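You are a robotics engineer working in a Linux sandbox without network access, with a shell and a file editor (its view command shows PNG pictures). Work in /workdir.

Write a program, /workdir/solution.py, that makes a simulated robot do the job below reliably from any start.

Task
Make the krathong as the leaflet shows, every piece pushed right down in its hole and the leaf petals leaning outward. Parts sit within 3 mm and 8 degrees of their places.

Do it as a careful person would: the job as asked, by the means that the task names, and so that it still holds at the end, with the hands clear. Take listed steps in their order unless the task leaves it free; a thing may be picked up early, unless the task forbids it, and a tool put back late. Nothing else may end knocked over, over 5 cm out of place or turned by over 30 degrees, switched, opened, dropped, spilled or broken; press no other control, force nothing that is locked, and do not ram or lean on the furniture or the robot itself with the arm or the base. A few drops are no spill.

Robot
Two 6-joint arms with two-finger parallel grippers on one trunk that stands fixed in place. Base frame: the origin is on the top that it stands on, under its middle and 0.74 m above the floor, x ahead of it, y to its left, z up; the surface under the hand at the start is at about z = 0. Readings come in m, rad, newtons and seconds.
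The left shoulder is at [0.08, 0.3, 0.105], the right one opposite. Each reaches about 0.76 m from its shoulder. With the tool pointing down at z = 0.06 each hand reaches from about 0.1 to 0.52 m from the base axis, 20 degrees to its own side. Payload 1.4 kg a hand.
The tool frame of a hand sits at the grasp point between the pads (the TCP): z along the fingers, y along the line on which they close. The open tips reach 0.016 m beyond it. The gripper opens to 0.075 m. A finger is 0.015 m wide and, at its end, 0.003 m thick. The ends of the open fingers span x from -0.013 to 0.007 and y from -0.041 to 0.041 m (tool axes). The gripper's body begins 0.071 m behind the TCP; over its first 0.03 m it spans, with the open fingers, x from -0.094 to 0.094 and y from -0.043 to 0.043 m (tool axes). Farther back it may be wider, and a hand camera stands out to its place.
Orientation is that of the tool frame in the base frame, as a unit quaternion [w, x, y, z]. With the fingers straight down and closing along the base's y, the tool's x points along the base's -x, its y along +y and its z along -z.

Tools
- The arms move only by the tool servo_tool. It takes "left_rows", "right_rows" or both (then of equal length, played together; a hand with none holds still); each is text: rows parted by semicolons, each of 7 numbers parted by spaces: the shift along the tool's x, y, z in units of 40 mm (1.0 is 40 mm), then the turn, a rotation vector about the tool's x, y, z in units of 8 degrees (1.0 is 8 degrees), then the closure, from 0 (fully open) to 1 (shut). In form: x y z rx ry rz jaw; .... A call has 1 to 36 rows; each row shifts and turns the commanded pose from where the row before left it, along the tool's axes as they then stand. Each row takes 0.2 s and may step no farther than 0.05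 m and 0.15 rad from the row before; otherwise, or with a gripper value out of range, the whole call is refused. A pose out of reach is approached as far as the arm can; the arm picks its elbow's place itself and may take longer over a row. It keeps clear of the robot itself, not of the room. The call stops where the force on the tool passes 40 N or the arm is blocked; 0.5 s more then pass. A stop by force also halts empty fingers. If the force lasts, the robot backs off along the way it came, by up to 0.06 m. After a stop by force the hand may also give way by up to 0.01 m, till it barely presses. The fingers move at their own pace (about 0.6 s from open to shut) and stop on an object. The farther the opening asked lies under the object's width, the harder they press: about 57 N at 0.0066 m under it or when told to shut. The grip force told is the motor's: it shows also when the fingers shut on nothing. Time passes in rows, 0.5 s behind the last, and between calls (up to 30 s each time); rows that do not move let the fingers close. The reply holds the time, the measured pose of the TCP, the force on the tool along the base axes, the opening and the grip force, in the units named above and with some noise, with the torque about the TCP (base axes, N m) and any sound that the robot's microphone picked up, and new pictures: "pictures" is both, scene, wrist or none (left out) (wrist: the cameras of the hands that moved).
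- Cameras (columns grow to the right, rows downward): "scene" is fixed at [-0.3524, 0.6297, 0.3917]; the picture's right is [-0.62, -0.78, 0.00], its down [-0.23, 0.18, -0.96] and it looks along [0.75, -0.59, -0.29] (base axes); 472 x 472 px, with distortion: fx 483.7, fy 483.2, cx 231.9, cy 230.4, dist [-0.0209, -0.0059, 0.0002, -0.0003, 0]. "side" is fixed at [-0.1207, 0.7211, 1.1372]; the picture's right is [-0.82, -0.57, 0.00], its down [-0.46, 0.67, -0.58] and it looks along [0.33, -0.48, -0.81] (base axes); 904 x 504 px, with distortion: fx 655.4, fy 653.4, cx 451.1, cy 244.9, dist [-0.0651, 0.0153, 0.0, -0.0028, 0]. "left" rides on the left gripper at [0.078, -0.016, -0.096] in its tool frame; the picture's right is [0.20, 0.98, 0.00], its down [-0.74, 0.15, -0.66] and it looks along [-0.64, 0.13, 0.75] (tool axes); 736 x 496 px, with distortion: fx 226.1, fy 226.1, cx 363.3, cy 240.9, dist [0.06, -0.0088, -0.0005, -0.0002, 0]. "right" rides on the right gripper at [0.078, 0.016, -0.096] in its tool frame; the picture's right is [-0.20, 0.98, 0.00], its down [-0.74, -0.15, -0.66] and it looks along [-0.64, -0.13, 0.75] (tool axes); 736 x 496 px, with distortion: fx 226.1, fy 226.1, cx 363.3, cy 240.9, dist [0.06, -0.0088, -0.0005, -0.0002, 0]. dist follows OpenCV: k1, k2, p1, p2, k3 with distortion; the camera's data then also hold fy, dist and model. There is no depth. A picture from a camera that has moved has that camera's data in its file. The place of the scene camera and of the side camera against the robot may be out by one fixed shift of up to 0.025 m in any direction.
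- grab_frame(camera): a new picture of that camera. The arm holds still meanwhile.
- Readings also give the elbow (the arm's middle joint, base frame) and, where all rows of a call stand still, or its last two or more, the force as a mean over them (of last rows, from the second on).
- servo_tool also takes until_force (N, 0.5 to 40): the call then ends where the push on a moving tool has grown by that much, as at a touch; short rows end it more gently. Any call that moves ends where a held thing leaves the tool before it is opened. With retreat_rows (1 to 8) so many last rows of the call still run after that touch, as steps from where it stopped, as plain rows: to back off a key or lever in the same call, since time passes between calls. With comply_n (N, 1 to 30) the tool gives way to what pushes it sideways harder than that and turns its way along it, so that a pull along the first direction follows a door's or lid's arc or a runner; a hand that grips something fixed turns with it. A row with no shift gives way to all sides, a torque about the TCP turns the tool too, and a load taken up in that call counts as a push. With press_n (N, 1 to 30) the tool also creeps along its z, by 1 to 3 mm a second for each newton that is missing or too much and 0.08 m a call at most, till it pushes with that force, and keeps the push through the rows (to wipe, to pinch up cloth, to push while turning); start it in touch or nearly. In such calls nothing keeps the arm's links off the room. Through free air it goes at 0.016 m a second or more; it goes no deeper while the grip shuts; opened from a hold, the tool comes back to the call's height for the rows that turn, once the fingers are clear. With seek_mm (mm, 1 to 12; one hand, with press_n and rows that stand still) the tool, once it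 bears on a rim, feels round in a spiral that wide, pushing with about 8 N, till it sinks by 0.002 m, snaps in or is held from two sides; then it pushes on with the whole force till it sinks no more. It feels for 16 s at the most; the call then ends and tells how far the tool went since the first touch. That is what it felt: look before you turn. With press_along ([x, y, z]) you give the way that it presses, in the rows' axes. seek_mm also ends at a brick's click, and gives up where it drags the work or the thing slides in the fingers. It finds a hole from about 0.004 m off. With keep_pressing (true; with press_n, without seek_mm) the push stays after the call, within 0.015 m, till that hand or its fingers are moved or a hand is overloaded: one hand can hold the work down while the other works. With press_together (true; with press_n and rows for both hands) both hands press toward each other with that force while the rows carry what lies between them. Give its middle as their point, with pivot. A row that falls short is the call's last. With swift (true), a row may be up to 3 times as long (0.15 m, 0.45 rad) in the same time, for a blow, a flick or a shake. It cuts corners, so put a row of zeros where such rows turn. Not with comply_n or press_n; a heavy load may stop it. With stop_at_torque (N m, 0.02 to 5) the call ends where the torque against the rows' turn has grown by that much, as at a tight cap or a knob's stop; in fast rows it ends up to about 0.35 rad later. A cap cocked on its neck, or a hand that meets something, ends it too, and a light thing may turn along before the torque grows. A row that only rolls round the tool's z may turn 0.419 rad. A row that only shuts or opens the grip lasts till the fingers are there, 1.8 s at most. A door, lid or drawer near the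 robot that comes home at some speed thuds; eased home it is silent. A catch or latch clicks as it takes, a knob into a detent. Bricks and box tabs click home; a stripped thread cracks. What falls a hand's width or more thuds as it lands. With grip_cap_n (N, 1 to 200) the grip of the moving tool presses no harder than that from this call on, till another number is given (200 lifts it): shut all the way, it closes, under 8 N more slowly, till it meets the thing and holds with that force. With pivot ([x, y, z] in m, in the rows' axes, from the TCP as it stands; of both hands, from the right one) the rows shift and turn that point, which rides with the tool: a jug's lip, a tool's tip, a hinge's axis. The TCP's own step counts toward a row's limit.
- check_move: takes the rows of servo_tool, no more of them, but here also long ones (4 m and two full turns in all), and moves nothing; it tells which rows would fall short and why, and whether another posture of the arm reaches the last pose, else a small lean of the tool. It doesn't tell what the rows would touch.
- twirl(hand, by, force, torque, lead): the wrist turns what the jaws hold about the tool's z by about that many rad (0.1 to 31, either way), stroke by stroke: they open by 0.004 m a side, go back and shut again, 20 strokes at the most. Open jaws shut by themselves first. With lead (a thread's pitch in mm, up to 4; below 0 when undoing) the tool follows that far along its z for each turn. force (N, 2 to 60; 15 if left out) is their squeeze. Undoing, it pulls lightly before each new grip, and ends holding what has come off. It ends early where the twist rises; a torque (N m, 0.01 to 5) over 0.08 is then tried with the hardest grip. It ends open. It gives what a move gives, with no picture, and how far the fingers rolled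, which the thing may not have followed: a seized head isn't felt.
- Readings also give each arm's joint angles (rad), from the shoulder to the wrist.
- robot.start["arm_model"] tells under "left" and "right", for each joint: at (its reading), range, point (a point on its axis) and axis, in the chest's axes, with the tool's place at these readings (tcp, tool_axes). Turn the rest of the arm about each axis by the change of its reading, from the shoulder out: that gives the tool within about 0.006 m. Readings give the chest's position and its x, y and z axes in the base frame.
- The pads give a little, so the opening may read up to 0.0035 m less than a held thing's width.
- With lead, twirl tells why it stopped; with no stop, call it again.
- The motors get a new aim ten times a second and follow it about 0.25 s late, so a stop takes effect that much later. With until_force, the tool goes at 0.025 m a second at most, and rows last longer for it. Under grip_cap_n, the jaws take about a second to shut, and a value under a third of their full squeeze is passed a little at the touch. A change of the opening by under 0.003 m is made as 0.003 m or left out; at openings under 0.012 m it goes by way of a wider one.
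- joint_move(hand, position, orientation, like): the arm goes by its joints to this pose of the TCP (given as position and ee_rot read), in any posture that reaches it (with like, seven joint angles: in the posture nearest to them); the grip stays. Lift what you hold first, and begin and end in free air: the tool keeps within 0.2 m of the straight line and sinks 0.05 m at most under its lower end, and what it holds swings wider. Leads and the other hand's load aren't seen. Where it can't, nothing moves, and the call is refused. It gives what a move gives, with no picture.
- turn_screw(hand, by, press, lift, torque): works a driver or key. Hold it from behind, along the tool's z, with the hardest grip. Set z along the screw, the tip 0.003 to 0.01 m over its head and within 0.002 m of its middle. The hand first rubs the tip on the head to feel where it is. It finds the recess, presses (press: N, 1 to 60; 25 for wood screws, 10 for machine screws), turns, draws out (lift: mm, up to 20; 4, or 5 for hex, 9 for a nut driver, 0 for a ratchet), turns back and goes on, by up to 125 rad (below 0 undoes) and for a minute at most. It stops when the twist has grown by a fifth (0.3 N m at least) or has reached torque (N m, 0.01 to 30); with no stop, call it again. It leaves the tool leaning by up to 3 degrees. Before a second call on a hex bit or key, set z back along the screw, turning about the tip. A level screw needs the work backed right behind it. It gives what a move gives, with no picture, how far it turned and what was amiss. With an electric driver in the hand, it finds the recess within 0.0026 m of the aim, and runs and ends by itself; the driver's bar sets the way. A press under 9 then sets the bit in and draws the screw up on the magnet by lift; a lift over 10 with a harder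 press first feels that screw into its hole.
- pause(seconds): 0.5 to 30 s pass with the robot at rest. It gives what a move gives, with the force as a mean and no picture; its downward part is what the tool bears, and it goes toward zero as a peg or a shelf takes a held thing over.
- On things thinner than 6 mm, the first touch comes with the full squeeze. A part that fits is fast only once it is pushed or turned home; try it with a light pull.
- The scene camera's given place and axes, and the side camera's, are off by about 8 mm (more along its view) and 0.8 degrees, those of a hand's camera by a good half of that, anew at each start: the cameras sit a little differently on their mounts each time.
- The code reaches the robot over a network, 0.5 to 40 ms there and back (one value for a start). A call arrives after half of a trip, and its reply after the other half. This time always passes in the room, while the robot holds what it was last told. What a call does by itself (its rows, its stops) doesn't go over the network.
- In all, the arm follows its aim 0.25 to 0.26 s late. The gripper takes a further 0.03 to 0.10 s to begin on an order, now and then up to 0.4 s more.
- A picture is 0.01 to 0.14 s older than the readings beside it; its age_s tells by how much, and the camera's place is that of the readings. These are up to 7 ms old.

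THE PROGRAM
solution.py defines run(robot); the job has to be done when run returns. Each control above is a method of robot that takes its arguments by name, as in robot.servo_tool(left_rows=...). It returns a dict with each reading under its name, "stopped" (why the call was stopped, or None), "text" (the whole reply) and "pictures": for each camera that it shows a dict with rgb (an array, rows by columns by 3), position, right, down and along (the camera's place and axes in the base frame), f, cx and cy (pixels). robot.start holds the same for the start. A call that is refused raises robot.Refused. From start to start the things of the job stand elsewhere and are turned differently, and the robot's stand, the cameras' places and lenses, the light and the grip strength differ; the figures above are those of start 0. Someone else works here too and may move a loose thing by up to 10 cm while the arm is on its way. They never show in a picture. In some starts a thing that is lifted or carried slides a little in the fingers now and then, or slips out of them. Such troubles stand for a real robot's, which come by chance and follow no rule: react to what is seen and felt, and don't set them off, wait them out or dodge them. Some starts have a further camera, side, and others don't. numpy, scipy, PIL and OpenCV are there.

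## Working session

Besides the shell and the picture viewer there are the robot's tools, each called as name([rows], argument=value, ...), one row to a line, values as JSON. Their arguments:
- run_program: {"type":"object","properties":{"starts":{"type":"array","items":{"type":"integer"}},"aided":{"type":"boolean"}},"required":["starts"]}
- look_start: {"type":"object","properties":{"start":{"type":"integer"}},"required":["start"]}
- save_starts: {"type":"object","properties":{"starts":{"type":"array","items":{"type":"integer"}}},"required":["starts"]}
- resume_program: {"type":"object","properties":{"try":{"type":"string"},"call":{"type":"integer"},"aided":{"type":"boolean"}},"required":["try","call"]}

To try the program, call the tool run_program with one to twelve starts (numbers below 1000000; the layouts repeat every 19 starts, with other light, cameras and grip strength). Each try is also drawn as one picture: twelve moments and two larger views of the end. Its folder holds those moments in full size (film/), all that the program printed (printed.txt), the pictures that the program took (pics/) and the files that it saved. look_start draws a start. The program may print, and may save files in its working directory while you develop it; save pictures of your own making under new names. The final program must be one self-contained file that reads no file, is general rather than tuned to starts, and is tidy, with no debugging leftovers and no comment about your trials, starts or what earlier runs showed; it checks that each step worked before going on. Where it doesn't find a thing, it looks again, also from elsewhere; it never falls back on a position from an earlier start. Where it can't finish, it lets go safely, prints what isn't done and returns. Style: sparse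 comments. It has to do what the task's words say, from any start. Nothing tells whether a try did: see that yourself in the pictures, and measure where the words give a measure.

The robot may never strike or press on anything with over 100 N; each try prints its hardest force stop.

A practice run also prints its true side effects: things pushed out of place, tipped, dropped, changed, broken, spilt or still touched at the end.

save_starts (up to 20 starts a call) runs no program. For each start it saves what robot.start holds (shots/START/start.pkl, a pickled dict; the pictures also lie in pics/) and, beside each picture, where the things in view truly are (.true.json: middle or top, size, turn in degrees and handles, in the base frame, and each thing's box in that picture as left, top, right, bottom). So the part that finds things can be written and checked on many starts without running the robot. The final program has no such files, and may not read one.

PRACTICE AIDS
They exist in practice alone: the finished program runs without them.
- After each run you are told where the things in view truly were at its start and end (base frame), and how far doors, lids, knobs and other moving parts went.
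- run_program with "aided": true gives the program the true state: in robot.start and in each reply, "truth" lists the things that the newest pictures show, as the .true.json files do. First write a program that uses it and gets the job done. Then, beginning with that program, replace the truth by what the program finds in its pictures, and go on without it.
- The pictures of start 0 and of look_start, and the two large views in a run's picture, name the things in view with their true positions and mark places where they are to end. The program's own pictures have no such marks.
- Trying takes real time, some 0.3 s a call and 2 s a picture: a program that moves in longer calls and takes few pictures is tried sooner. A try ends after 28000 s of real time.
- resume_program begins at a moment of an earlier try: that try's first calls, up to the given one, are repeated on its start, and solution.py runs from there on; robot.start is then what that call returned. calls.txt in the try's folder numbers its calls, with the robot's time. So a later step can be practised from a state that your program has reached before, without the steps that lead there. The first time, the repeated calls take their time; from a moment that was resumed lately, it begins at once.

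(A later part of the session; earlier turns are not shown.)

```bash
cd /workdir && cat mk.sh dev/devlib.py dev/full.py dev/work.py; cat tmp/dg.py tmp/y2.py; ls runs | tail -20; df -h . | tail -1; free -m
```

```text
#!/bin/bash
# mk.sh [dev-file]: builds build/core.py; with a dev file, solution.py becomes that file (imports a frozen copy of core)
cd /workdir; cat prog/[a-z]_*.py > build/core.py
if [ -n "$1" ]; then v=$(date +%d%H%M%S); mkdir -p build/v$v; cp build/core.py dev/devlib.py build/v$v/
 { echo "import sys; sys.path.insert(0, '/workdir/build/v$v')"; cat "$1"; } > solution.py; echo v$v; fi
"""Practice-only helpers: plain dumps of what the program saw."""
import pickle, time, traceback, cv2, numpy as np
import core as C
np.set_printoptions(precision=2, suppress=True, linewidth=170)
def png(rgb): return cv2.imencode('.png', np.ascontiguousarray(rgb), [cv2.IMWRITE_PNG_COMPRESSION, 1])[1]
def plain_start(start):
    s = dict(start); s['pictures'] = {h: dict(start['pictures'][h]) for h in ('left', 'right')}
    return s
class Recorder:
    """Mixin: notes every picture with both arms' readings."""
    def look(self, arm, *a):
        view = super().look(arm, *a)
        view.note = dict(hand=arm.hand, q={a.hand: a.q for a in self.arms}, width={a.hand: a.width for a in self.arms})
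        self.__dict__.setdefault('shots', []).append(dict(view.note, png=png(view.rgb)))
        return view
def state(S):
    """The map as plain data."""
    return dict(start=plain_start(S.robot.start), error={a.hand: a.error for a in S.arms}, gains={a.hand: a.gains for a in S.arms},
                mount={a.hand: a.given_mount for a in S.arms},
                base=S.base.T if S.base else None, racks=[r.T for r in S.racks], backdrop=[(b.shape.points, b.T) for b in S.backdrop],
                loose=[(p.kind, p.T, p.quality, p.upright) for p in S.loose], seated={k: (p.kind, p.node.T) for k, p in S.seated.items()},
                held={a.hand: a.held and (a.held.kind, a.held.node.T) for a in S.arms},
                q={a.hand: a.q for a in S.arms}, aim={a.hand: a.aim for a in S.arms}, asked={a.hand: a.asked for a in S.arms},
                extra={k: getattr(S, k) for k in getattr(S, 'KEEP', ())}, lag={a.hand: (a.drift, a.lead) for a in S.arms})
def set_state(S, d):
    for a in S.arms:
        a.error, a.gains, a.given_mount = d['error'][a.hand], d['gains'][a.hand], d['mount'][a.hand]
        a.q, a.aim, a.asked = d['q'][a.hand], d['aim'][a.hand], d['asked'][a.hand]
        if d['lag'][a.hand] is not None: a.drift, a.lead = d['lag'][a.hand]
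    S.base = C.Holder(C.base_shape(tuple(sorted(d['seated']))), C.HOLES, d['base']); S.unseen = []
    S.racks = [C.Holder(C.rack_shape(s), C.rack_holes(s), T) for s, T in zip(C.SIDE, d['racks'])]
    S.backdrop = [C.Thing(C.Shape([C.Solid(P)]), T) for P, T in d['backdrop']]; S.loose = []; S.backdrop[0] = C.post(d['backdrop'][0][0][:, 1].min())
    for kind, T, quality, upright in d['loose']:
        S.loose.append(C.Piece(kind, T)); S.loose[-1].quality, S.loose[-1].upright = quality, upright
    for k, (kind, T) in d['seated'].items():
        S.seated[k] = C.Piece(kind, T); S.seated[k].node.parent = S.base.node
    for p in S.loose: p.node.cover = np.diag(np.repeat([5e-4, .02], 3) ** 2)
    for k, v in d['extra'].items(): setattr(S, k, v)
def dump(S, name='map.pkl'):
    pickle.dump(dict(state(S), shots=S.shots, surveyed=len(S.views)), open(name, 'wb'))
def replay(S, s):
    for a in S.arms: a.q, a.width = s['q'][a.hand], s['width'][a.hand]
    a = getattr(S, s['hand']); o = S.other(a)
    return C.View(a, cv2.imdecode(s['png'], 1), a.blockers(3) + o.blockers())
def restore(path, cls=None, views=True):
    d = pickle.load(open(path, 'rb'))
    class R: start = d['start']
    S = (cls or C.Scout)(R()); set_state(S, d); S.shots = d['shots']
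    if views:
        V = [replay(S, s) for s in d['shots']]; S.views, S.later = V[:d['surveyed']], V[d['surveyed']:]
    for a in S.arms: a.q, a.width = d['q'][a.hand], d['asked'][a.hand]
    return S
class Logged:
    """Wraps the robot: keeps every reply, prints the stops."""
    def __init__(self, robot):
        self.robot, self.start, self.Refused, self.log = robot, robot.start, robot.Refused, []
    def __getattr__(self, name):
        def call(**k):
            r = getattr(self.robot, name)(**k)
            self.log.append((name, k, {a: b for a, b in r.items() if a not in ('pictures', 'text')}))
            why = r.get('stopped') or next((v for a, v in r.items() if 'out of reach' in a), None)
            if why:
                h = 'left' if 'left_rows' in k else 'right'
                print('  call', len(self.log), h, str(why)[:90], np.delete(r[h + '_joint angles'], 2), np.round(r[h + '_ft_force']))
            return r
        return call
def crop(view, things, t, half=.05, n=240, gamma=.7, others=None):
    Cm = view.camera(); d = np.asarray(t) - Cm[:3, 3]; R = C.frame(d, np.cross(d, C.EZ + [1e-3, 0, 0])); g = np.linspace(-half, half, n); X_, Y_ = np.meshgrid(g, g)
    W = np.asarray(t) + X_[..., None] * R[:, 0] + Y_[..., None] * R[:, 1]
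    im = cv2.remap(np.ascontiguousarray((view.rgb * view.arm.gains)[..., ::-1]).astype(np.float32), view.pixel(W).astype(np.float32), None, cv2.INTER_CUBIC)
    im = (255 * (im.clip(0, 255) / 255.) ** gamma).astype(np.uint8); ff = C.norm(d) * (n - 1) / 2 / half
    for tg in things:
        m = C.match(view, tg, others or things, 2)
        if m is None: continue
        p = (C.apply(tg.T, m.P) - Cm[:3, 3]) @ R; uv = p[:, :2] / p[:, 2:] * ff + (n - 1) / 2
        for u, w, e in zip(uv, m.weight, m.miss):
            if np.abs(u).max() < 3000: cv2.circle(im, (int(round(u[0] * 16)), int(round(u[1] * 16))), 12, (255, 255, 0) if w > .3 and abs(e) < 1.2 else (0, 0, 255), -1, cv2.LINE_AA, 4)
    return im
def six(T): x = C.untwist(T); return '[%.1f %.1f %.1f|%.1f %.1f %.1f]' % (*x[:3] * 1e3, *np.degrees(x[3:]))
class Tracer(Recorder):
    """Mixin: a log of the steps in log.txt, crops of every fit in fits/, and a state to resume from at each step."""
    base_calls = 0
    def calls(self): return self.base_calls + len(self.robot.log)
    def say(self, *a):
        with open('log.txt', 'a') as f: print('%d' % self.calls(), *a, file=f)
    def checkpoint(self, what):
        import os; os.makedirs('states', exist_ok=True)
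        if self.robot.log and self.robot.log[-1][0] != 'servo_tool': self.play(self.left, [self.left.aim])
        pickle.dump(dict(state(self), calls=self.calls()), open('states/%04d.pkl' % self.calls(), 'wb')); self.say('==', what, '(%.0f s)' % (time.time() - self.t0))
    quiet = False
    def fix(self, arms, pieces, holders=()):
        before = [p.node.T for p in pieces]; seen = super().fix(arms, pieces, holders)
        seen.drawn = [*holders, *(self.seated.values() if self.base in holders else ()), *pieces]
        if pieces and not self.quiet: self.note(seen, pieces[0], before[0])
        return seen
    def gone(self, matches, holder):
        out = super().gone(matches, holder); a = C.agreement(matches, holder, ['dark', 'light']); self.share = 'sh%.2f/%d' % a
        if holder is self.base and self.seated:
            b = np.array([C.agreement(matches, p, ['green', 'yellow']) for p in self.seated.values()]); self.share += ',%.2f/%d' % (b[:, 0] @ b[:, 1] / max(b[:, 1].sum(), 1), b[:, 1].sum())
        if out: self.say('  gone', self.holders().index(holder), self.share)
        return out
    share = ''
    def note(self, seen, p, before):
        import os; os.makedirs('fits', exist_ok=True)
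        at = C.apply(p.T, [0, 0, .015 if p.kind != 'incense' else .03])
        for v in seen.views:
            im = crop(v, seen.drawn, at, .055 if p.kind == 'petal' else .045, others=seen.others); cv2.putText(im, '%d%s q%.2f' % (self.calls(), v.arm.hand[0], p.quality), (2, 12), 0, .45, (255, 255, 255))
            cv2.imwrite('fits/%04d%s.jpg' % (self.calls(), v.arm.hand[0]), im, [cv2.IMWRITE_JPEG_QUALITY, 92])
        k = getattr(self, 'target', None); holder = [a for a in self.arms if a.held is p]
        self.say('  fix', p.kind[:3], 'q%.2f' % p.quality, 'moved', six(C.inv(before) @ p.node.T), 'dr', *['%.1f' % (1e3 * C.norm(v.node.T[:3, 3] - v.node.prior[:3, 3])) for v in seen.views],
                 *(['hole', '%.1f|%.1f' % tuple(np.multiply(C.off_place(p.kind, C.inv(self.hole(k)) @ p.T), [1e3, 1 / C.DEG])), 'tip', np.round(1e3 * C.apply(C.inv(self.hole(k)) @ p.T, C.TIP), 1), 's%.2f' % (1e3 * C.tip_doubt(p)[0])] if k is not None else []),
                 *['w%.1f f%.1f l%d' % (a.width * 1e3, a.squeeze, C.lean(p.node.T) / C.DEG) for a in holder], self.share); self.share = ''
    def pick(self, plan):
        self.checkpoint('pick %s %s tilt %d by %s  lean %d risk %.1f cost %.1f' % (plan.piece.kind, plan.piece.centre.round(3), np.degrees(np.arccos(plan.piece.T[2, 2].clip(-1, 1))), plan.arm.hand,
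                        C.lean(C.inv(plan.G)) / C.DEG, plan.risk, plan.cost))
        return super().pick(plan)
    def close(self, arm, *a):
        n = len(self.robot.log); ok = super().close(arm, *a)
        self.say('  closed', a[0].kind, ok, *['%s%.1f/%.1f' % (c[0][0], c[2][arm.hand + '_grip_width'] * 1e3, c[2][arm.hand + '_gripper_force']) for c in self.robot.log[n:]]); return ok
    def attempted(self, step, *a):
        def wrapped(*a):
            try: return step(*a)
            except C.Setback as why:
                tb = traceback.extract_tb(why.__traceback__); self.say('!! SETBACK', why, '<', ' '.join(f.name for f in tb[1:] if 'devlib' not in f.filename)); raise
            except Exception:
                self.say('!!!! BUG', traceback.format_exc()[-600:].replace('\n', ' | ')); raise C.Setback('bug')
        import io, contextlib
        with contextlib.redirect_stdout(io.StringIO()) as out: ok = super().attempted(wrapped, *a)
        for line in out.getvalue().split('\n'):
            if line.startswith('  call'): self.say(line)
        return ok
    def look_closer(self, spot, *a, **k):
        super().look_closer(spot, *a, **k); self.say('  closer', spot.round(3), a, [(p.kind[:3], '%.2f' % p.quality, int(np.degrees(np.arccos(p.T[2, 2].clip(-1, 1))))) for p in self.loose if C.norm((p.centre - spot)[:2]) < .13])
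    def look_again(self, *a):
        self.checkpoint('look again'); super().look_again(*a); self.say('  missing', {k: self.missing(k) for k in C.COUNTS})
    def seat(self, piece, k):
        super().seat(piece, k); self.say('++ SEATED', k, piece.kind)
    def suspects(self, views, holes, unseen):
        out = super().suspects(views, holes, unseen)
        for k in holes:
            p = self.seated[k]; m = [x for x in (C.match(v, p, self.things(), 1.5) for v in views) if x]
            self.say('  fix-seated' if k not in out else '  suspect', k, 'q%.2f n%d' % (C.quality(m, p), C.agreement(m, p)[1]), six(C.inv(C.HOLES[k][1]) @ p.node.T))
        return out
    def inspect(self, holes):
        if holes: self.checkpoint('inspect %s' % (holes if len(holes) < 5 else len(holes)))
        return super().inspect(holes)
    def shove(self, plan):
        self.checkpoint('shove %s by %s to %s cost %.1f' % (plan.piece.centre.round(3), plan.arm.hand, plan.end[:2, 3].round(3), plan.cost)); return super().shove(plan)
    def trace_base(self, views):
        T = self.base.T; super().trace_base(views); self.say('  base moved', six(C.inv(T) @ self.base.T))
    def set_in(self, arm, k, *a):
        self.checkpoint('set %s in %d by %s lean %d' % (arm.held.kind, k, arm.hand, C.lean(arm.held.node.T) / C.DEG)); self.target = k
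        try: return super().set_in(arm, k, *a)
        finally: self.target = None
    def upright(self, arm, plan):
        self.checkpoint('upright %s by %s lean %d swing %d cost %.1f at %s' % (arm.held.kind, arm.hand, C.lean(arm.held.node.T) / C.DEG, plan.swing / C.DEG, plan.cost, arm.tool(plan.q)[:3, 3].round(2)))
        super().upright(arm, plan); T = arm.held.node.T; self.say('  lean now %d hold %.1f' % (C.lean(T) / C.DEG, 1e3 * C.in_pads(C.apply(T, C.GRIPS[arm.held.kind].line)).max()))
    def lay_down(self, arm, *a):
        self.checkpoint('lay down %s by %s' % (arm.held.kind, arm.hand)); return super().lay_down(arm, *a)
    def check_hold(self, arm, *a, **k):
        before = arm.held.node.T; self.quiet = True
        try: seen = super().check_hold(arm, *a, **k)
        finally: self.quiet = False
        self.note(seen, arm.held, before); return seen
def begin(cls, robot, path=None):
    """A job on this robot, from the start or from a saved state."""
    if not path:
        S = cls(Logged(robot))
    else:
        d = pickle.load(open(path, 'rb')); now = robot.start; L = Logged(robot); L.start = d['start']; S = cls(L); set_state(S, d)
        S.base_calls = d.get('calls', 0)
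        for a in S.arms:
            a.read(now); h = d['held'][a.hand]
            if h:
                a.held = C.Piece(h[0], h[1]); g = C.GRIPS[h[0]]; a.held.quality = .6
                a.held.shape = C.piece_shape(h[0], round(min(a.width / g.width, 1), 2) if h[0] not in C.STICKS else 1.); a.held.node.cover = np.diag(np.repeat([1e-3, .04], 3) ** 2)
    S.t0 = time.time(); return S
def true_names(S):
    """Practice only: the simulator's numbering of the mapped pieces."""
    import sys; sys.path.insert(0, '/workdir/tmp'); from truth import start_truth
    soft = [p for p in S.loose if p.kind not in C.STICKS]; P = np.array([p.centre for p in soft])
    n = min(range(19), key=lambda n: C.cdist(P, [t['centre'] for t in start_truth(n)]).min(1).mean()); T = start_truth(n); names = {}
    for p in soft:
        same = [t for t in T if p.kind in t['name']]; k = C.cdist([p.centre], [t['centre'] for t in same]).argmin()
        names[p] = '%s%d@%s' % (p.kind, k + 1, np.round(same[k]['centre'][:2], 2))
    return n, names
from devlib import *
from core import *
class Dev(Tracer, Job):
    def look_around(self):
        super().look_around(); self.checkpoint('mapped %s' % {k: self.missing(k) for k in COUNTS}); dump(self)
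def run(robot):
    S = begin(Dev, robot)
    try: S.make()
    except Exception: traceback.print_exc()
    S.checkpoint('end'); pickle.dump(S.robot.log, open('calls.pkl', 'wb'))
from devlib import *
from core import *
STATE = '/workdir/runs/021_start9/map.pkl'
class Dev(Tracer, Job): pass
def run(robot):
    S = begin(Dev, robot, STATE)
    try: S.set_all()
    except Exception: traceback.print_exc()
    S.checkpoint('end'); pickle.dump(S.robot.log, open('calls.pkl', 'wb')); print('seated', len(S.seated), 'free', [k for k in range(19) if k not in S.seated])
"""Digest of a run's log: dg.py RUN [from to]"""
import sys,re
a,b=(int(sys.argv[2]),int(sys.argv[3])) if len(sys.argv)>2 else (0,1e9);line='';recent=[]
for s in open('/workdir/runs/%s/log.txt'%sys.argv[1]):
    m=re.match(r'(\d+) +(.*)',s)
    if not m: continue
    n,t=int(m[1]),m[2]
    if not a<=n<=b or t.startswith('fix'): continue
    t=re.sub(r' \(\d+ s\)','',t);t=re.sub(r' +',' ',t)
    for x,y in (('marigold','mar'),('amaranth','ama'),('petal','pet'),('incense','inc'),('candle','can'),(' by left',' L'),(' by right',' R'),('== ',''),('SETBACK ',''),('work_on ',''),('carry_on ',''),(' tilt ',' t'),(' lean ',' l'),(' risk ',' r'),(' cost ',' c'),('closed ','cl '),('True ',''),("'",''),('++ SEATED','++')): t=t.replace(x,y)
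    if t.startswith('closer'): t='closer '+t[t.index(') [')+2:]
    if t.startswith('cl '): t='cl '+t[7:]
    if t.startswith('mapped'): t=re.sub(r'np.int64|[()]','',t)
    key=re.sub(r'[-\d.]','',t)
    if key in recent[-2:] and key in recent[-4:-2] and not t.startswith(('pick','cl','++')): recent.append(key);line+='.';continue
    recent.append(key)
    if t.startswith('pick') or t.startswith('look again'): print(line);line=''
    line+=' |%d %s'%(n,t[:110])
print(line)
"""Only the notable lines of runs: y2.py RUN..."""
import sys,re,subprocess
for run in sys.argv[1:]:
    out=subprocess.run(['python3','/workdir/tmp/dg.py',run],capture_output=True,text=True).stdout.split('\n')
    print('#',run);last=''
    for l in out:
        ns=[int(x) for x in re.findall(r'\|(\d+) ',l)]
        if not ns: continue
        if '!!' in l or '++' not in l or ns[-1]-ns[0]>90 or 'suspect' in l:
            l=re.sub(r' \|\d+ call \d+ [^|]*','',l); l=re.sub(r' \|\d+ cl s[^|]*',' ',l); l=re.sub(r' at \[[^]]*\]','',l); l=re.sub(r'missing \{[^}]*\}',lambda m:'miss '+''.join(re.findall(r'\d',m[0])),l)
            l=l.replace('something is in the way of the','way').replace('has left the fingers','LOST').replace('is not where it was','notthere').replace('upright','up').replace(' hand','').replace('  ',' ')
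            k=re.sub(r'[-\d.]','',l)
            print(l[:520] if k!=last else '  (same)');last=k
034_start9
035_start1
035_start12
035_start17
035_start2
035_start4
035_start9
036_start0
036_start1
036_start10
036_start14
036_start16
036_start3
036_start5
036_start9
037_start3
038_start2
039_start2
sim1
sim9
/dev/vda        252G  9.1G   73G  12% /
               total        used        free      shared  buff/cache   available
Mem:            3984         320        3699          13         177        3664
Swap:              0           0           0
```

```bash
cd /workdir && cat tmp/y1.py; cat tmp/y9.py | head -80; cat tmp/sim.py | head -120
```

```text
import pickle,glob,re,sys,numpy as np
rows=[]
for d in sorted(glob.glob('/workdir/runs/03[56]_start*')):
    try: L=pickle.load(open(d+'/calls.pkl','rb'))
    except Exception: continue
    for i,(n,k,r) in enumerate(L):
        if n=='servo_tool' and k.get('grip_cap_n',200)<8:
            h='left' if 'left_rows' in k else 'right'
            j=i-1
            while 'time_s' not in L[j][2] or h+'_grip_width' not in L[j][2]: j-=1
            if L[i-1][0]=='servo_tool' and L[i-2][0]=='pause' : continue
            w0=L[j][2][h+'_grip_width']*1e3; t0=L[j][2]['time_s']
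            s=' '.join('%.1f/%.1f(%.1f)'%(x[2][h+'_grip_width']*1e3,x[2][h+'_gripper_force'],x[2]['time_s']-y[2]['time_s']) for x,y in zip(L[i:i+3],[L[j]]+L[i:i+2]) if h+'_grip_width' in x[2] and 'time_s' in y[2])
            rows.append((k['grip_cap_n'],r['time_s']-t0,'%s %4d w0 %.0f %s'%(d[-11:].replace('_start','s').lstrip('/s'),i+1,w0,s)))
for c in (1,2,3):
    print('cap',c)
    for _,_,s in sorted(r for r in rows if r[0]==c)[::1 if c<3 else 4]: print(' ',s)
from y6 import *
data=pickle.load(open('/workdir/runs/039_start2/guard.pkl','rb'));hit,free,other=[],[],{}
for path,w,r in data:
    t=r.get('left hand would fall short')
    if not t: free+=[(*path[k],w) for k in (20,28,35)];continue
    m=re.search(r'\(row (\d+): ([^;]*)',t);k=int(m[1])-1;other[m[2][:25]]=other.get(m[2][:25],0)+1
    if k>4 and 'body' in m[2]: hit.append((*(path[k]+path[k-1])/2,w));free+=[(*path[j],w) for j in (k-3,(k+1)//2) if j>=3]
hit,free=np.array(hit),np.array(free);np.savez('guard.npz',hit=hit,free=free)
st=pickle.load(open('/workdir/runs/036_start9/map.pkl','rb'))['start'];a=Arm('left',st)
def parts(q,w):
    c,rad=a.balls(q[None],w);c=c[0];hand=c[LINKS:]
    g=np.array([rod_distance(hand,foot('left'),foot('left')+[.01,0,SHOULDER_Z])-.05,rod_distance(hand,c[0],c[6])-.045]+[t.distance(hand) for t in STAND[:2]])-rad[LINKS:]
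    i,j=np.unravel_index(g.argmin(),g.shape);return g.min()*1e3,i,*(1e3*apply(inv(fk('left',q)),hand[j])),hand[j,2]*1e3
if __name__=='__main__':
  print(other,len(hit),len(free))
  R=np.array([parts(h[:6],h[6]) for h in hit])
  for i in range(4):
    for name,sel in (('cam',R[:,2]>50),('tip',(R[:,4]>-25)),('root front',(R[:,4]<=-25)&(R[:,4]>-100)&(R[:,2]>-40)&(R[:,2]<50)),('root back',(R[:,4]<=-25)&(R[:,4]>-100)&(R[:,2]<=-40)),('motor',(R[:,4]<=-100)&(R[:,2]<50))):
        k=sel&(R[:,1]==i)
        if k.sum()>2: print(i,name,k.sum(),np.percentile(R[k,0],[0,10,50,90,100]).round(),'corr w %.2f z %.2f'%(np.corrcoef(R[k,0],hit[k,6])[0,1],np.corrcoef(R[k,0],R[k,5])[0,1]))
"""Whole jobs with ideal sight and a kinematic robot: sim.py N..."""
from hd import *
import core as C, os, warnings, io
warnings.simplefilter('ignore')
def fit_(views,things,*a,**k):
    for t in things: t.node.cover=np.diag(np.repeat([1e-4,.002],3)**2)
    return []
C.fit=fit_;C.quality=lambda m,p:.9;C.agreement=lambda *a,**k:(.9,100);C.tint_share=lambda *a:1.;C.evidence=lambda m,p,d:-d
class Kin:
    class Refused(Exception): pass
    def __init__(s,d):
        s.start=d['start'];s.T={h:fk(h,d['q'][h]) for h in SIDE};s.w=dict(d['asked']);s.f={h:0 for h in SIDE};s.rows=0;s.grabs=0
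    def reply(s):
        r={'stopped':None}
        for h in s.T:
            r[h+'_position']=s.T[h][:3,3];r[h+'_joint angles']=np.insert(ik(h,s.T[h]),2,0);r[h+'_grip_width']=s.w[h];r[h+'_gripper_force']=s.f[h];r[h+'_ft_force']=np.zeros(3)
        return r
    def pause(s,**k): return s.reply()
    def servo_tool(s,**k):
        for h in s.T:
            for row in k.get(h+'_rows','').split(';'):
                if not row: continue
                v=np.array(row.split(),float);x=v[:6]*np.repeat([.04,np.radians(8)],3);s.rows+=1
                assert norm(x[:3])<.05 and norm(x[3:])<.15 and 0<=v[6]<=1,(x,v[6])
                s.T[h]=s.T[h]@twist(x);w=.075*(1-v[6])
                if k.get('grip_cap_n',200)<200: s.w[h],s.f[h]=.88*GRIPS[s.kind].width,3
                elif not s.f[h] or w>s.w[h]+.003: s.w[h],s.f[h]=w,0
                S=s.S;a,b=S.left,S.right;qa,qb=ik('left',s.T['left']),ik('right',s.T['right']);me,q=(a,qa) if h=='left' else (b,qb)
                if slack(q)<-.001: S.say('!! limit',h,q)
                (A,ra),(B,rb)=a.balls(qa[None],s.w['left']),b.balls(qb[None],s.w['right']);D=cdist(A[0],B[0])-ra[:,None]-rb
                if D.min()<.002 or min(D[:LINKS].min(),D[:,:LINKS].min())<.013: S.say('!! close %.0f %.0f'%(1e3*D.min(),1e3*min(D[:LINKS].min(),D[:,:LINKS].min())))
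        return s.reply()
    def grab_frame(s,camera): return {}
class Sim(Tracer,Job):
    quiet=True
    def look(S,arm,*a): S.robot.grab_frame(camera=arm.hand);return View(arm,None)
    def note(S,*a): pass
    def checkpoint(S,what): S.say('==',what,'(%.0f s)'%(time.time()-S.t0))
    def suspects(S,*a): return []
    def close(S,arm,piece): S.robot.robot.kind=piece.kind;return super().close(arm,piece)
    def update(S,views,P):
        for p in S.loose:
            if not p.quality:
                W=p.T;R=min((turn(EZ,heading((W[:3,:3]@R0.T)[:,0]))@R0 for R0 in RESTS[p.kind]),key=lambda R:norm(rotvec(R.T@W[:3,:3])))
                T=pose(R,W[:3,3]*[1,1,0]-(piece_shape(p.kind).points@R[2]).min()*EZ)
                while clearance(apply(T,p.shape.points),S.holders()).min()<-MM: T=shifted(T,MM*EZ)
                p.node.reset(T);p.quality=.9;p.node.cover=np.diag(np.repeat([5e-4,.02],3)**2)
for n in map(int,sys.argv[1:]):
    os.makedirs('/workdir/runs/sim%d'%n,exist_ok=True);os.chdir('/workdir/runs/sim%d'%n);open('log.txt','w')
    d=pickle.load(open(sorted(glob.glob(f'/workdir/runs/0*_start{n}/map.pkl'))[-1],'rb'));K=Kin(d);S=Sim(Logged(K));K.S=S;set_state(S,d);S.t0=time.time()
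    for a in S.arms: a.width=a.asked
    S.set_all();S.attempted(S.park);L=open('log.txt').read()
    print(n,'seated',len(S.seated),'calls',S.calls(),'rows',K.rows,'%.0fs'%(time.time()-S.t0),{w:L.count(w) for w in ('upright','lay down','shove','SETBACK','BUG','!! limit','!! close') if w in L},flush=True)
```

```bash
cd /workdir && python3 tmp/y1.py | head -90; cat tmp/yd.py | head -60
```

```text
cap 1
  036s16  450 w0 33 22.8/7.7(1.1) 20.7/3.6(1.0) 20.7/3.6(0.7)
  036s5  561 w0 33 21.9/7.7(1.2) 20.9/3.9(1.0) 20.9/3.4(0.7)
  036s16  569 w0 33 24.2/0.3(1.2) 18.9/0.6(1.0) 22.3/0.8(1.5)
  036s1  232 w0 34 23.5/1.0(1.3) 23.5/0.8(1.0) 23.5/0.8(0.7)
  036s1  282 w0 32 22.7/0.6(1.3) 22.7/1.1(1.0) 22.7/1.1(0.7)
  036s1  329 w0 33 23.0/0.6(1.3) 23.0/1.2(1.0) 23.0/0.6(0.7)
  036s14  326 w0 33 24.3/1.6(1.3) 24.3/0.8(1.0) 24.3/0.8(0.7)
  036s3  321 w0 33 23.1/1.4(1.3) 23.1/0.8(1.0) 23.1/0.4(0.7)
  036s3  372 w0 33 23.4/0.8(1.3) 23.4/0.6(1.0) 23.4/0.2(0.7)
  036s5  636 w0 33 23.2/0.6(1.3) 23.2/0.7(1.0) 23.2/0.6(0.8)
  036s9  379 w0 33 24.2/0.6(1.3) 19.6/18.6(1.1) 17.6/0.0(1.0)
  035s17  381 w0 33 23.0/1.3(1.3) 23.0/2.0(1.0) 23.0/1.0(0.8)
  036s3  273 w0 33 23.1/0.2(1.3) 23.1/0.4(1.0) 23.1/0.5(0.7)
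  036s9  413 w0 33 22.9/0.8(1.3) 22.9/1.6(1.1) 22.9/1.2(0.7)
  036s5  704 w0 33 23.5/1.5(1.4) 23.5/0.9(1.0) 23.5/1.3(0.7)
  036s14  266 w0 33 23.1/1.4(1.4) 23.1/1.2(1.0) 23.1/1.3(0.7)
  036s16  495 w0 33 23.7/1.0(1.4) 23.7/0.5(1.0) 23.7/0.1(0.7)
  036s9  505 w0 33 23.5/0.4(1.4) 23.5/0.9(1.0) 23.5/0.7(0.8)
  035s2  268 w0 37 22.4/10.4(1.5) 21.3/4.2(1.1) 21.3/3.3(0.7)
  035s2  326 w0 37 21.7/7.5(1.5) 21.0/4.3(1.0) 21.0/3.8(0.8)
  036s9  616 w0 33 21.8/1.2(1.5) 21.8/1.7(1.0) 21.8/2.0(0.8)
  035s17  340 w0 37 22.8/0.7(1.6) 22.8/1.8(1.0) 22.8/1.5(0.7)
  035s2  226 w0 37 22.4/1.8(1.6) 22.4/1.9(1.0) 22.4/2.3(0.7)
  035s1  245 w0 41 22.2/1.4(1.7) 22.2/1.9(1.0) 22.2/1.5(0.7)
  035s1  282 w0 40 22.2/10.1(1.7) 21.0/2.5(1.0) 21.0/3.7(0.8)
  035s4  272 w0 40 21.7/9.9(1.7) 20.6/3.9(1.0) 20.6/3.6(0.8)
  035s12 1036 w0 30 20.2/2.4(1.9) 20.2/2.3(1.0) 20.0/2.4(0.8)
  035s4  341 w0 42 23.6/0.5(1.9) 23.6/1.1(1.0) 23.6/0.9(0.7)
  036s14  218 w0 33 20.2/6.1(1.9) 20.1/4.8(1.0) 20.1/4.8(0.7)
  036s9  451 w0 33 20.0/6.0(1.9) 18.9/2.5(1.1) 19.4/4.6(0.7)
  035s12  620 w0 39 23.2/0.9(2.0) 23.2/1.5(1.0) 23.2/1.5(0.8)
  035s17  299 w0 41 23.5/0.9(2.0) 23.5/0.6(1.0) 23.5/0.5(0.7)
  035s1  208 w0 40 20.3/6.6(2.2) 20.0/5.4(1.0) 20.0/5.8(0.7)
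cap 2
  036s1  186 w0 44 34.3/12.4(1.0) 31.5/2.7(1.1) 31.5/3.0(0.7)
  036s14  172 w0 44 33.5/3.6(1.1) 33.2/2.7(1.0) 33.2/2.4(0.7)
  035s12  322 w0 44 34.0/2.0(1.3) 34.0/2.1(1.1) 34.0/2.1(0.7)
  036s5  421 w0 44 33.8/1.4(1.3) 31.5/16.9(1.0) 29.4/6.5(0.7)
  036s5  460 w0 44 32.4/9.8(1.3) 31.3/2.9(1.1) 31.3/4.3(0.7)
  036s9  198 w0 44 34.1/1.2(1.3) 30.1/5.5(1.0) 30.1/5.1(0.8)
  035s4  217 w0 46 33.8/12.9(1.3) 30.7/3.8(1.0) 30.7/3.6(0.7)
  036s1  101 w0 44 32.8/9.8(1.3) 30.7/3.5(1.0) 30.7/3.8(0.7)
  036s14   90 w0 44 34.3/1.1(1.3) 34.3/1.0(1.0) 34.3/2.1(0.8)
  036s14 1236 w0 44 32.1/9.6(1.3) 30.9/4.8(1.0) 30.9/4.6(0.8)
  036s14  132 w0 44 34.7/1.3(1.4) 34.7/1.6(1.0) 34.7/1.2(0.7)
  036s3  202 w0 44 33.0/7.5(1.4) 32.0/3.6(1.0) 32.0/3.3(0.7)
  035s2  161 w0 47 34.3/1.4(1.5) 30.1/4.6(1.1) 30.4/5.4(0.7)
  035s4   92 w0 49 33.0/8.9(1.5) 30.7/2.9(1.0) 30.7/3.6(0.7)
  035s12  114 w0 48 33.1/9.1(1.6) 31.9/3.4(1.0) 31.9/3.6(0.7)
  035s2   86 w0 49 32.5/3.2(1.6) 32.5/2.8(1.0) 32.5/2.7(0.8)
  035s17  117 w0 48 32.6/8.9(1.6) 31.7/3.8(1.0) 31.7/3.7(0.7)
  035s17  250 w0 52 33.1/6.4(1.7) 32.4/2.9(1.0) 32.4/3.1(0.8)
  035s1  132 w0 51 31.8/4.2(1.7) 31.2/2.3(1.0) 31.2/2.6(0.8)
  035s1  170 w0 50 32.0/8.3(1.7) 31.0/2.6(1.0) 31.0/3.4(0.7)
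  035s12  260 w0 52 33.1/5.3(1.7) 32.6/3.0(1.1) 32.6/3.1(0.7)
  035s4  160 w0 49 34.2/1.2(1.7) 29.8/4.8(1.0) 29.8/4.9(0.7)
  035s17  161 w0 52 32.4/10.1(1.7) 31.0/4.1(1.0) 31.0/4.4(0.8)
  035s2  124 w0 51 32.2/3.3(1.7) 32.2/3.3(1.0) 32.2/2.8(0.8)
  036s16  126 w0 44 30.1/5.6(1.8) 29.9/4.5(1.1) 29.9/5.1(0.7)
  036s3  140 w0 44 30.4/5.8(1.8) 28.1/5.7(1.0) 28.1/5.6(0.7)
  036s1  140 w0 44 30.0/6.4(1.9) 29.7/5.0(1.0) 29.7/4.8(0.7)
  036s16   90 w0 44 30.6/8.4(1.9) 29.9/5.2(1.0) 29.9/5.4(0.7)
  036s3  102 w0 44 30.4/5.7(1.9) 30.0/5.3(1.0) 30.0/4.5(0.7)
  036s5  194 w0 44 30.8/4.8(1.9) 30.6/4.3(1.1) 30.6/4.0(0.7)
  035s1   95 w0 52 31.5/7.2(1.9) 30.7/3.7(1.0) 30.7/3.3(0.7)
  036s9  134 w0 44 29.7/5.0(1.9) 29.7/5.0(1.1) 29.7/5.1(0.7)
  036s5  138 w0 44 29.9/0.5(2.0) 26.2/14.5(1.0) 29.7/2.1(0.8)
  036s9   85 w0 44 30.6/3.5(2.0) 30.6/3.5(1.0) 30.6/3.3(0.8)
cap 3
  036s1  899 w0 50 42.3/8.1(0.9) 41.3/3.4(1.0) 41.3/3.1(0.7)
  035s1  566 w0 51 41.0/5.3(1.1) 40.8/4.1(1.0) 40.8/3.7(0.8)
  035s12 2003 w0 51 41.0/3.6(1.2) 40.9/3.4(1.0) 40.9/3.1(0.8)
  036s3  424 w0 55 41.6/7.5(1.3) 40.6/3.8(1.0) 40.6/3.7(0.7)
  035s1  416 w0 54 41.5/5.0(1.3) 41.0/3.4(1.0) 41.0/3.3(0.7)
  035s1  358 w0 57 42.3/7.3(1.4) 41.5/3.1(1.0) 41.5/3.6(0.7)
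  035s12 2081 w0 55 42.8/3.8(1.4) 42.5/2.2(1.0) 42.5/2.6(0.8)
  035s12 1412 w0 55 40.3/4.4(1.5) 40.1/4.2(1.1) 40.1/4.0(0.7)
  035s2  406 w0 58 41.3/3.2(1.5) 41.3/3.3(1.0) 41.3/3.6(0.8)
  036s1  476 w0 56 41.0/5.0(1.5) 41.0/3.9(1.0) 41.0/4.0(0.7)
  036s3  889 w0 58 41.6/3.4(1.5) 41.3/3.2(1.0) 41.3/2.7(0.7)
  036s9  696 w0 55 41.1/10.1(1.5) 39.8/3.0(1.1) 39.8/3.3(0.7)
  036s14  541 w0 58 41.5/3.1(1.6) 41.1/3.5(1.0) 41.1/2.5(0.7)
  036s16  710 w0 56 40.9/7.4(1.6) 40.3/4.1(1.0) 40.3/3.8(0.7)
  036s5 1189 w0 60 40.7/3.7(1.7) 40.7/3.4(1.0) 40.7/3.9(0.7)
  035s17  959 w0 54 41.8/5.4(1.7) 41.3/3.8(1.0) 41.3/3.9(0.8)
  036s1  637 w0 62 42.0/2.5(1.7) 42.0/2.3(1.0) 42.3/1.9(0.7)
  036s1 1007 w0 58 39.8/5.8(1.7) 39.3/3.8(1.0) 39.3/3.8(0.7)
  036s14  653 w0 58 40.3/4.5(1.8) 40.1/3.9(1.0) 40.1/3.5(0.7)
  036s16  902 w0 61 40.9/6.4(1.9) 40.3/4.1(1.0) 40.3/4.6(0.7)
from y6 import *
a=Arm('left',pickle.load(open('/workdir/runs/036_start9/map.pkl','rb'))['start'])
def boxd(P,lo,hi):
    e=np.abs(P-(lo+hi)/2)-(hi-lo)/2;return norm(e.clip(0))+np.minimum(e.max(-1),0)
def own(q,w):
    c,rad=a.balls(q[None],w);c,rad=c[0,LINKS:],rad[LINKS:];T,P=chain('left',q);loc=apply(inv(T),c);rad=rad-.011*(loc[:,0]>.075)-.007*((loc[:,2]<-.1)&(loc[:,0]<-.03));R2=turn(EZ,-q[0])@turn(EY,q[1])
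    g=[boxd(c*[1,1,1],np.array([.028,.198,-.1]),np.array([.095,.402,.058])),norm(c-foot('left')-turn(EZ,-q[0])@[.016,0,.101])-.052,rod_distance(c,P[0]+R2@[.005,0,.041],P[0]+R2@[-.063,0,.264])-.04]
    return np.round(1e3*(np.array(g)-rad).min(1))
for run,n,h,Q,q,why,w in pickle.load(open('guard.pkl','rb')):
    if 'body' in why: print(run[-8:],n,'w%.0f'%(w*1e3),own(Q,w),own(Q,OPEN),re.search(r'short by (\S+)',why)[1])
```

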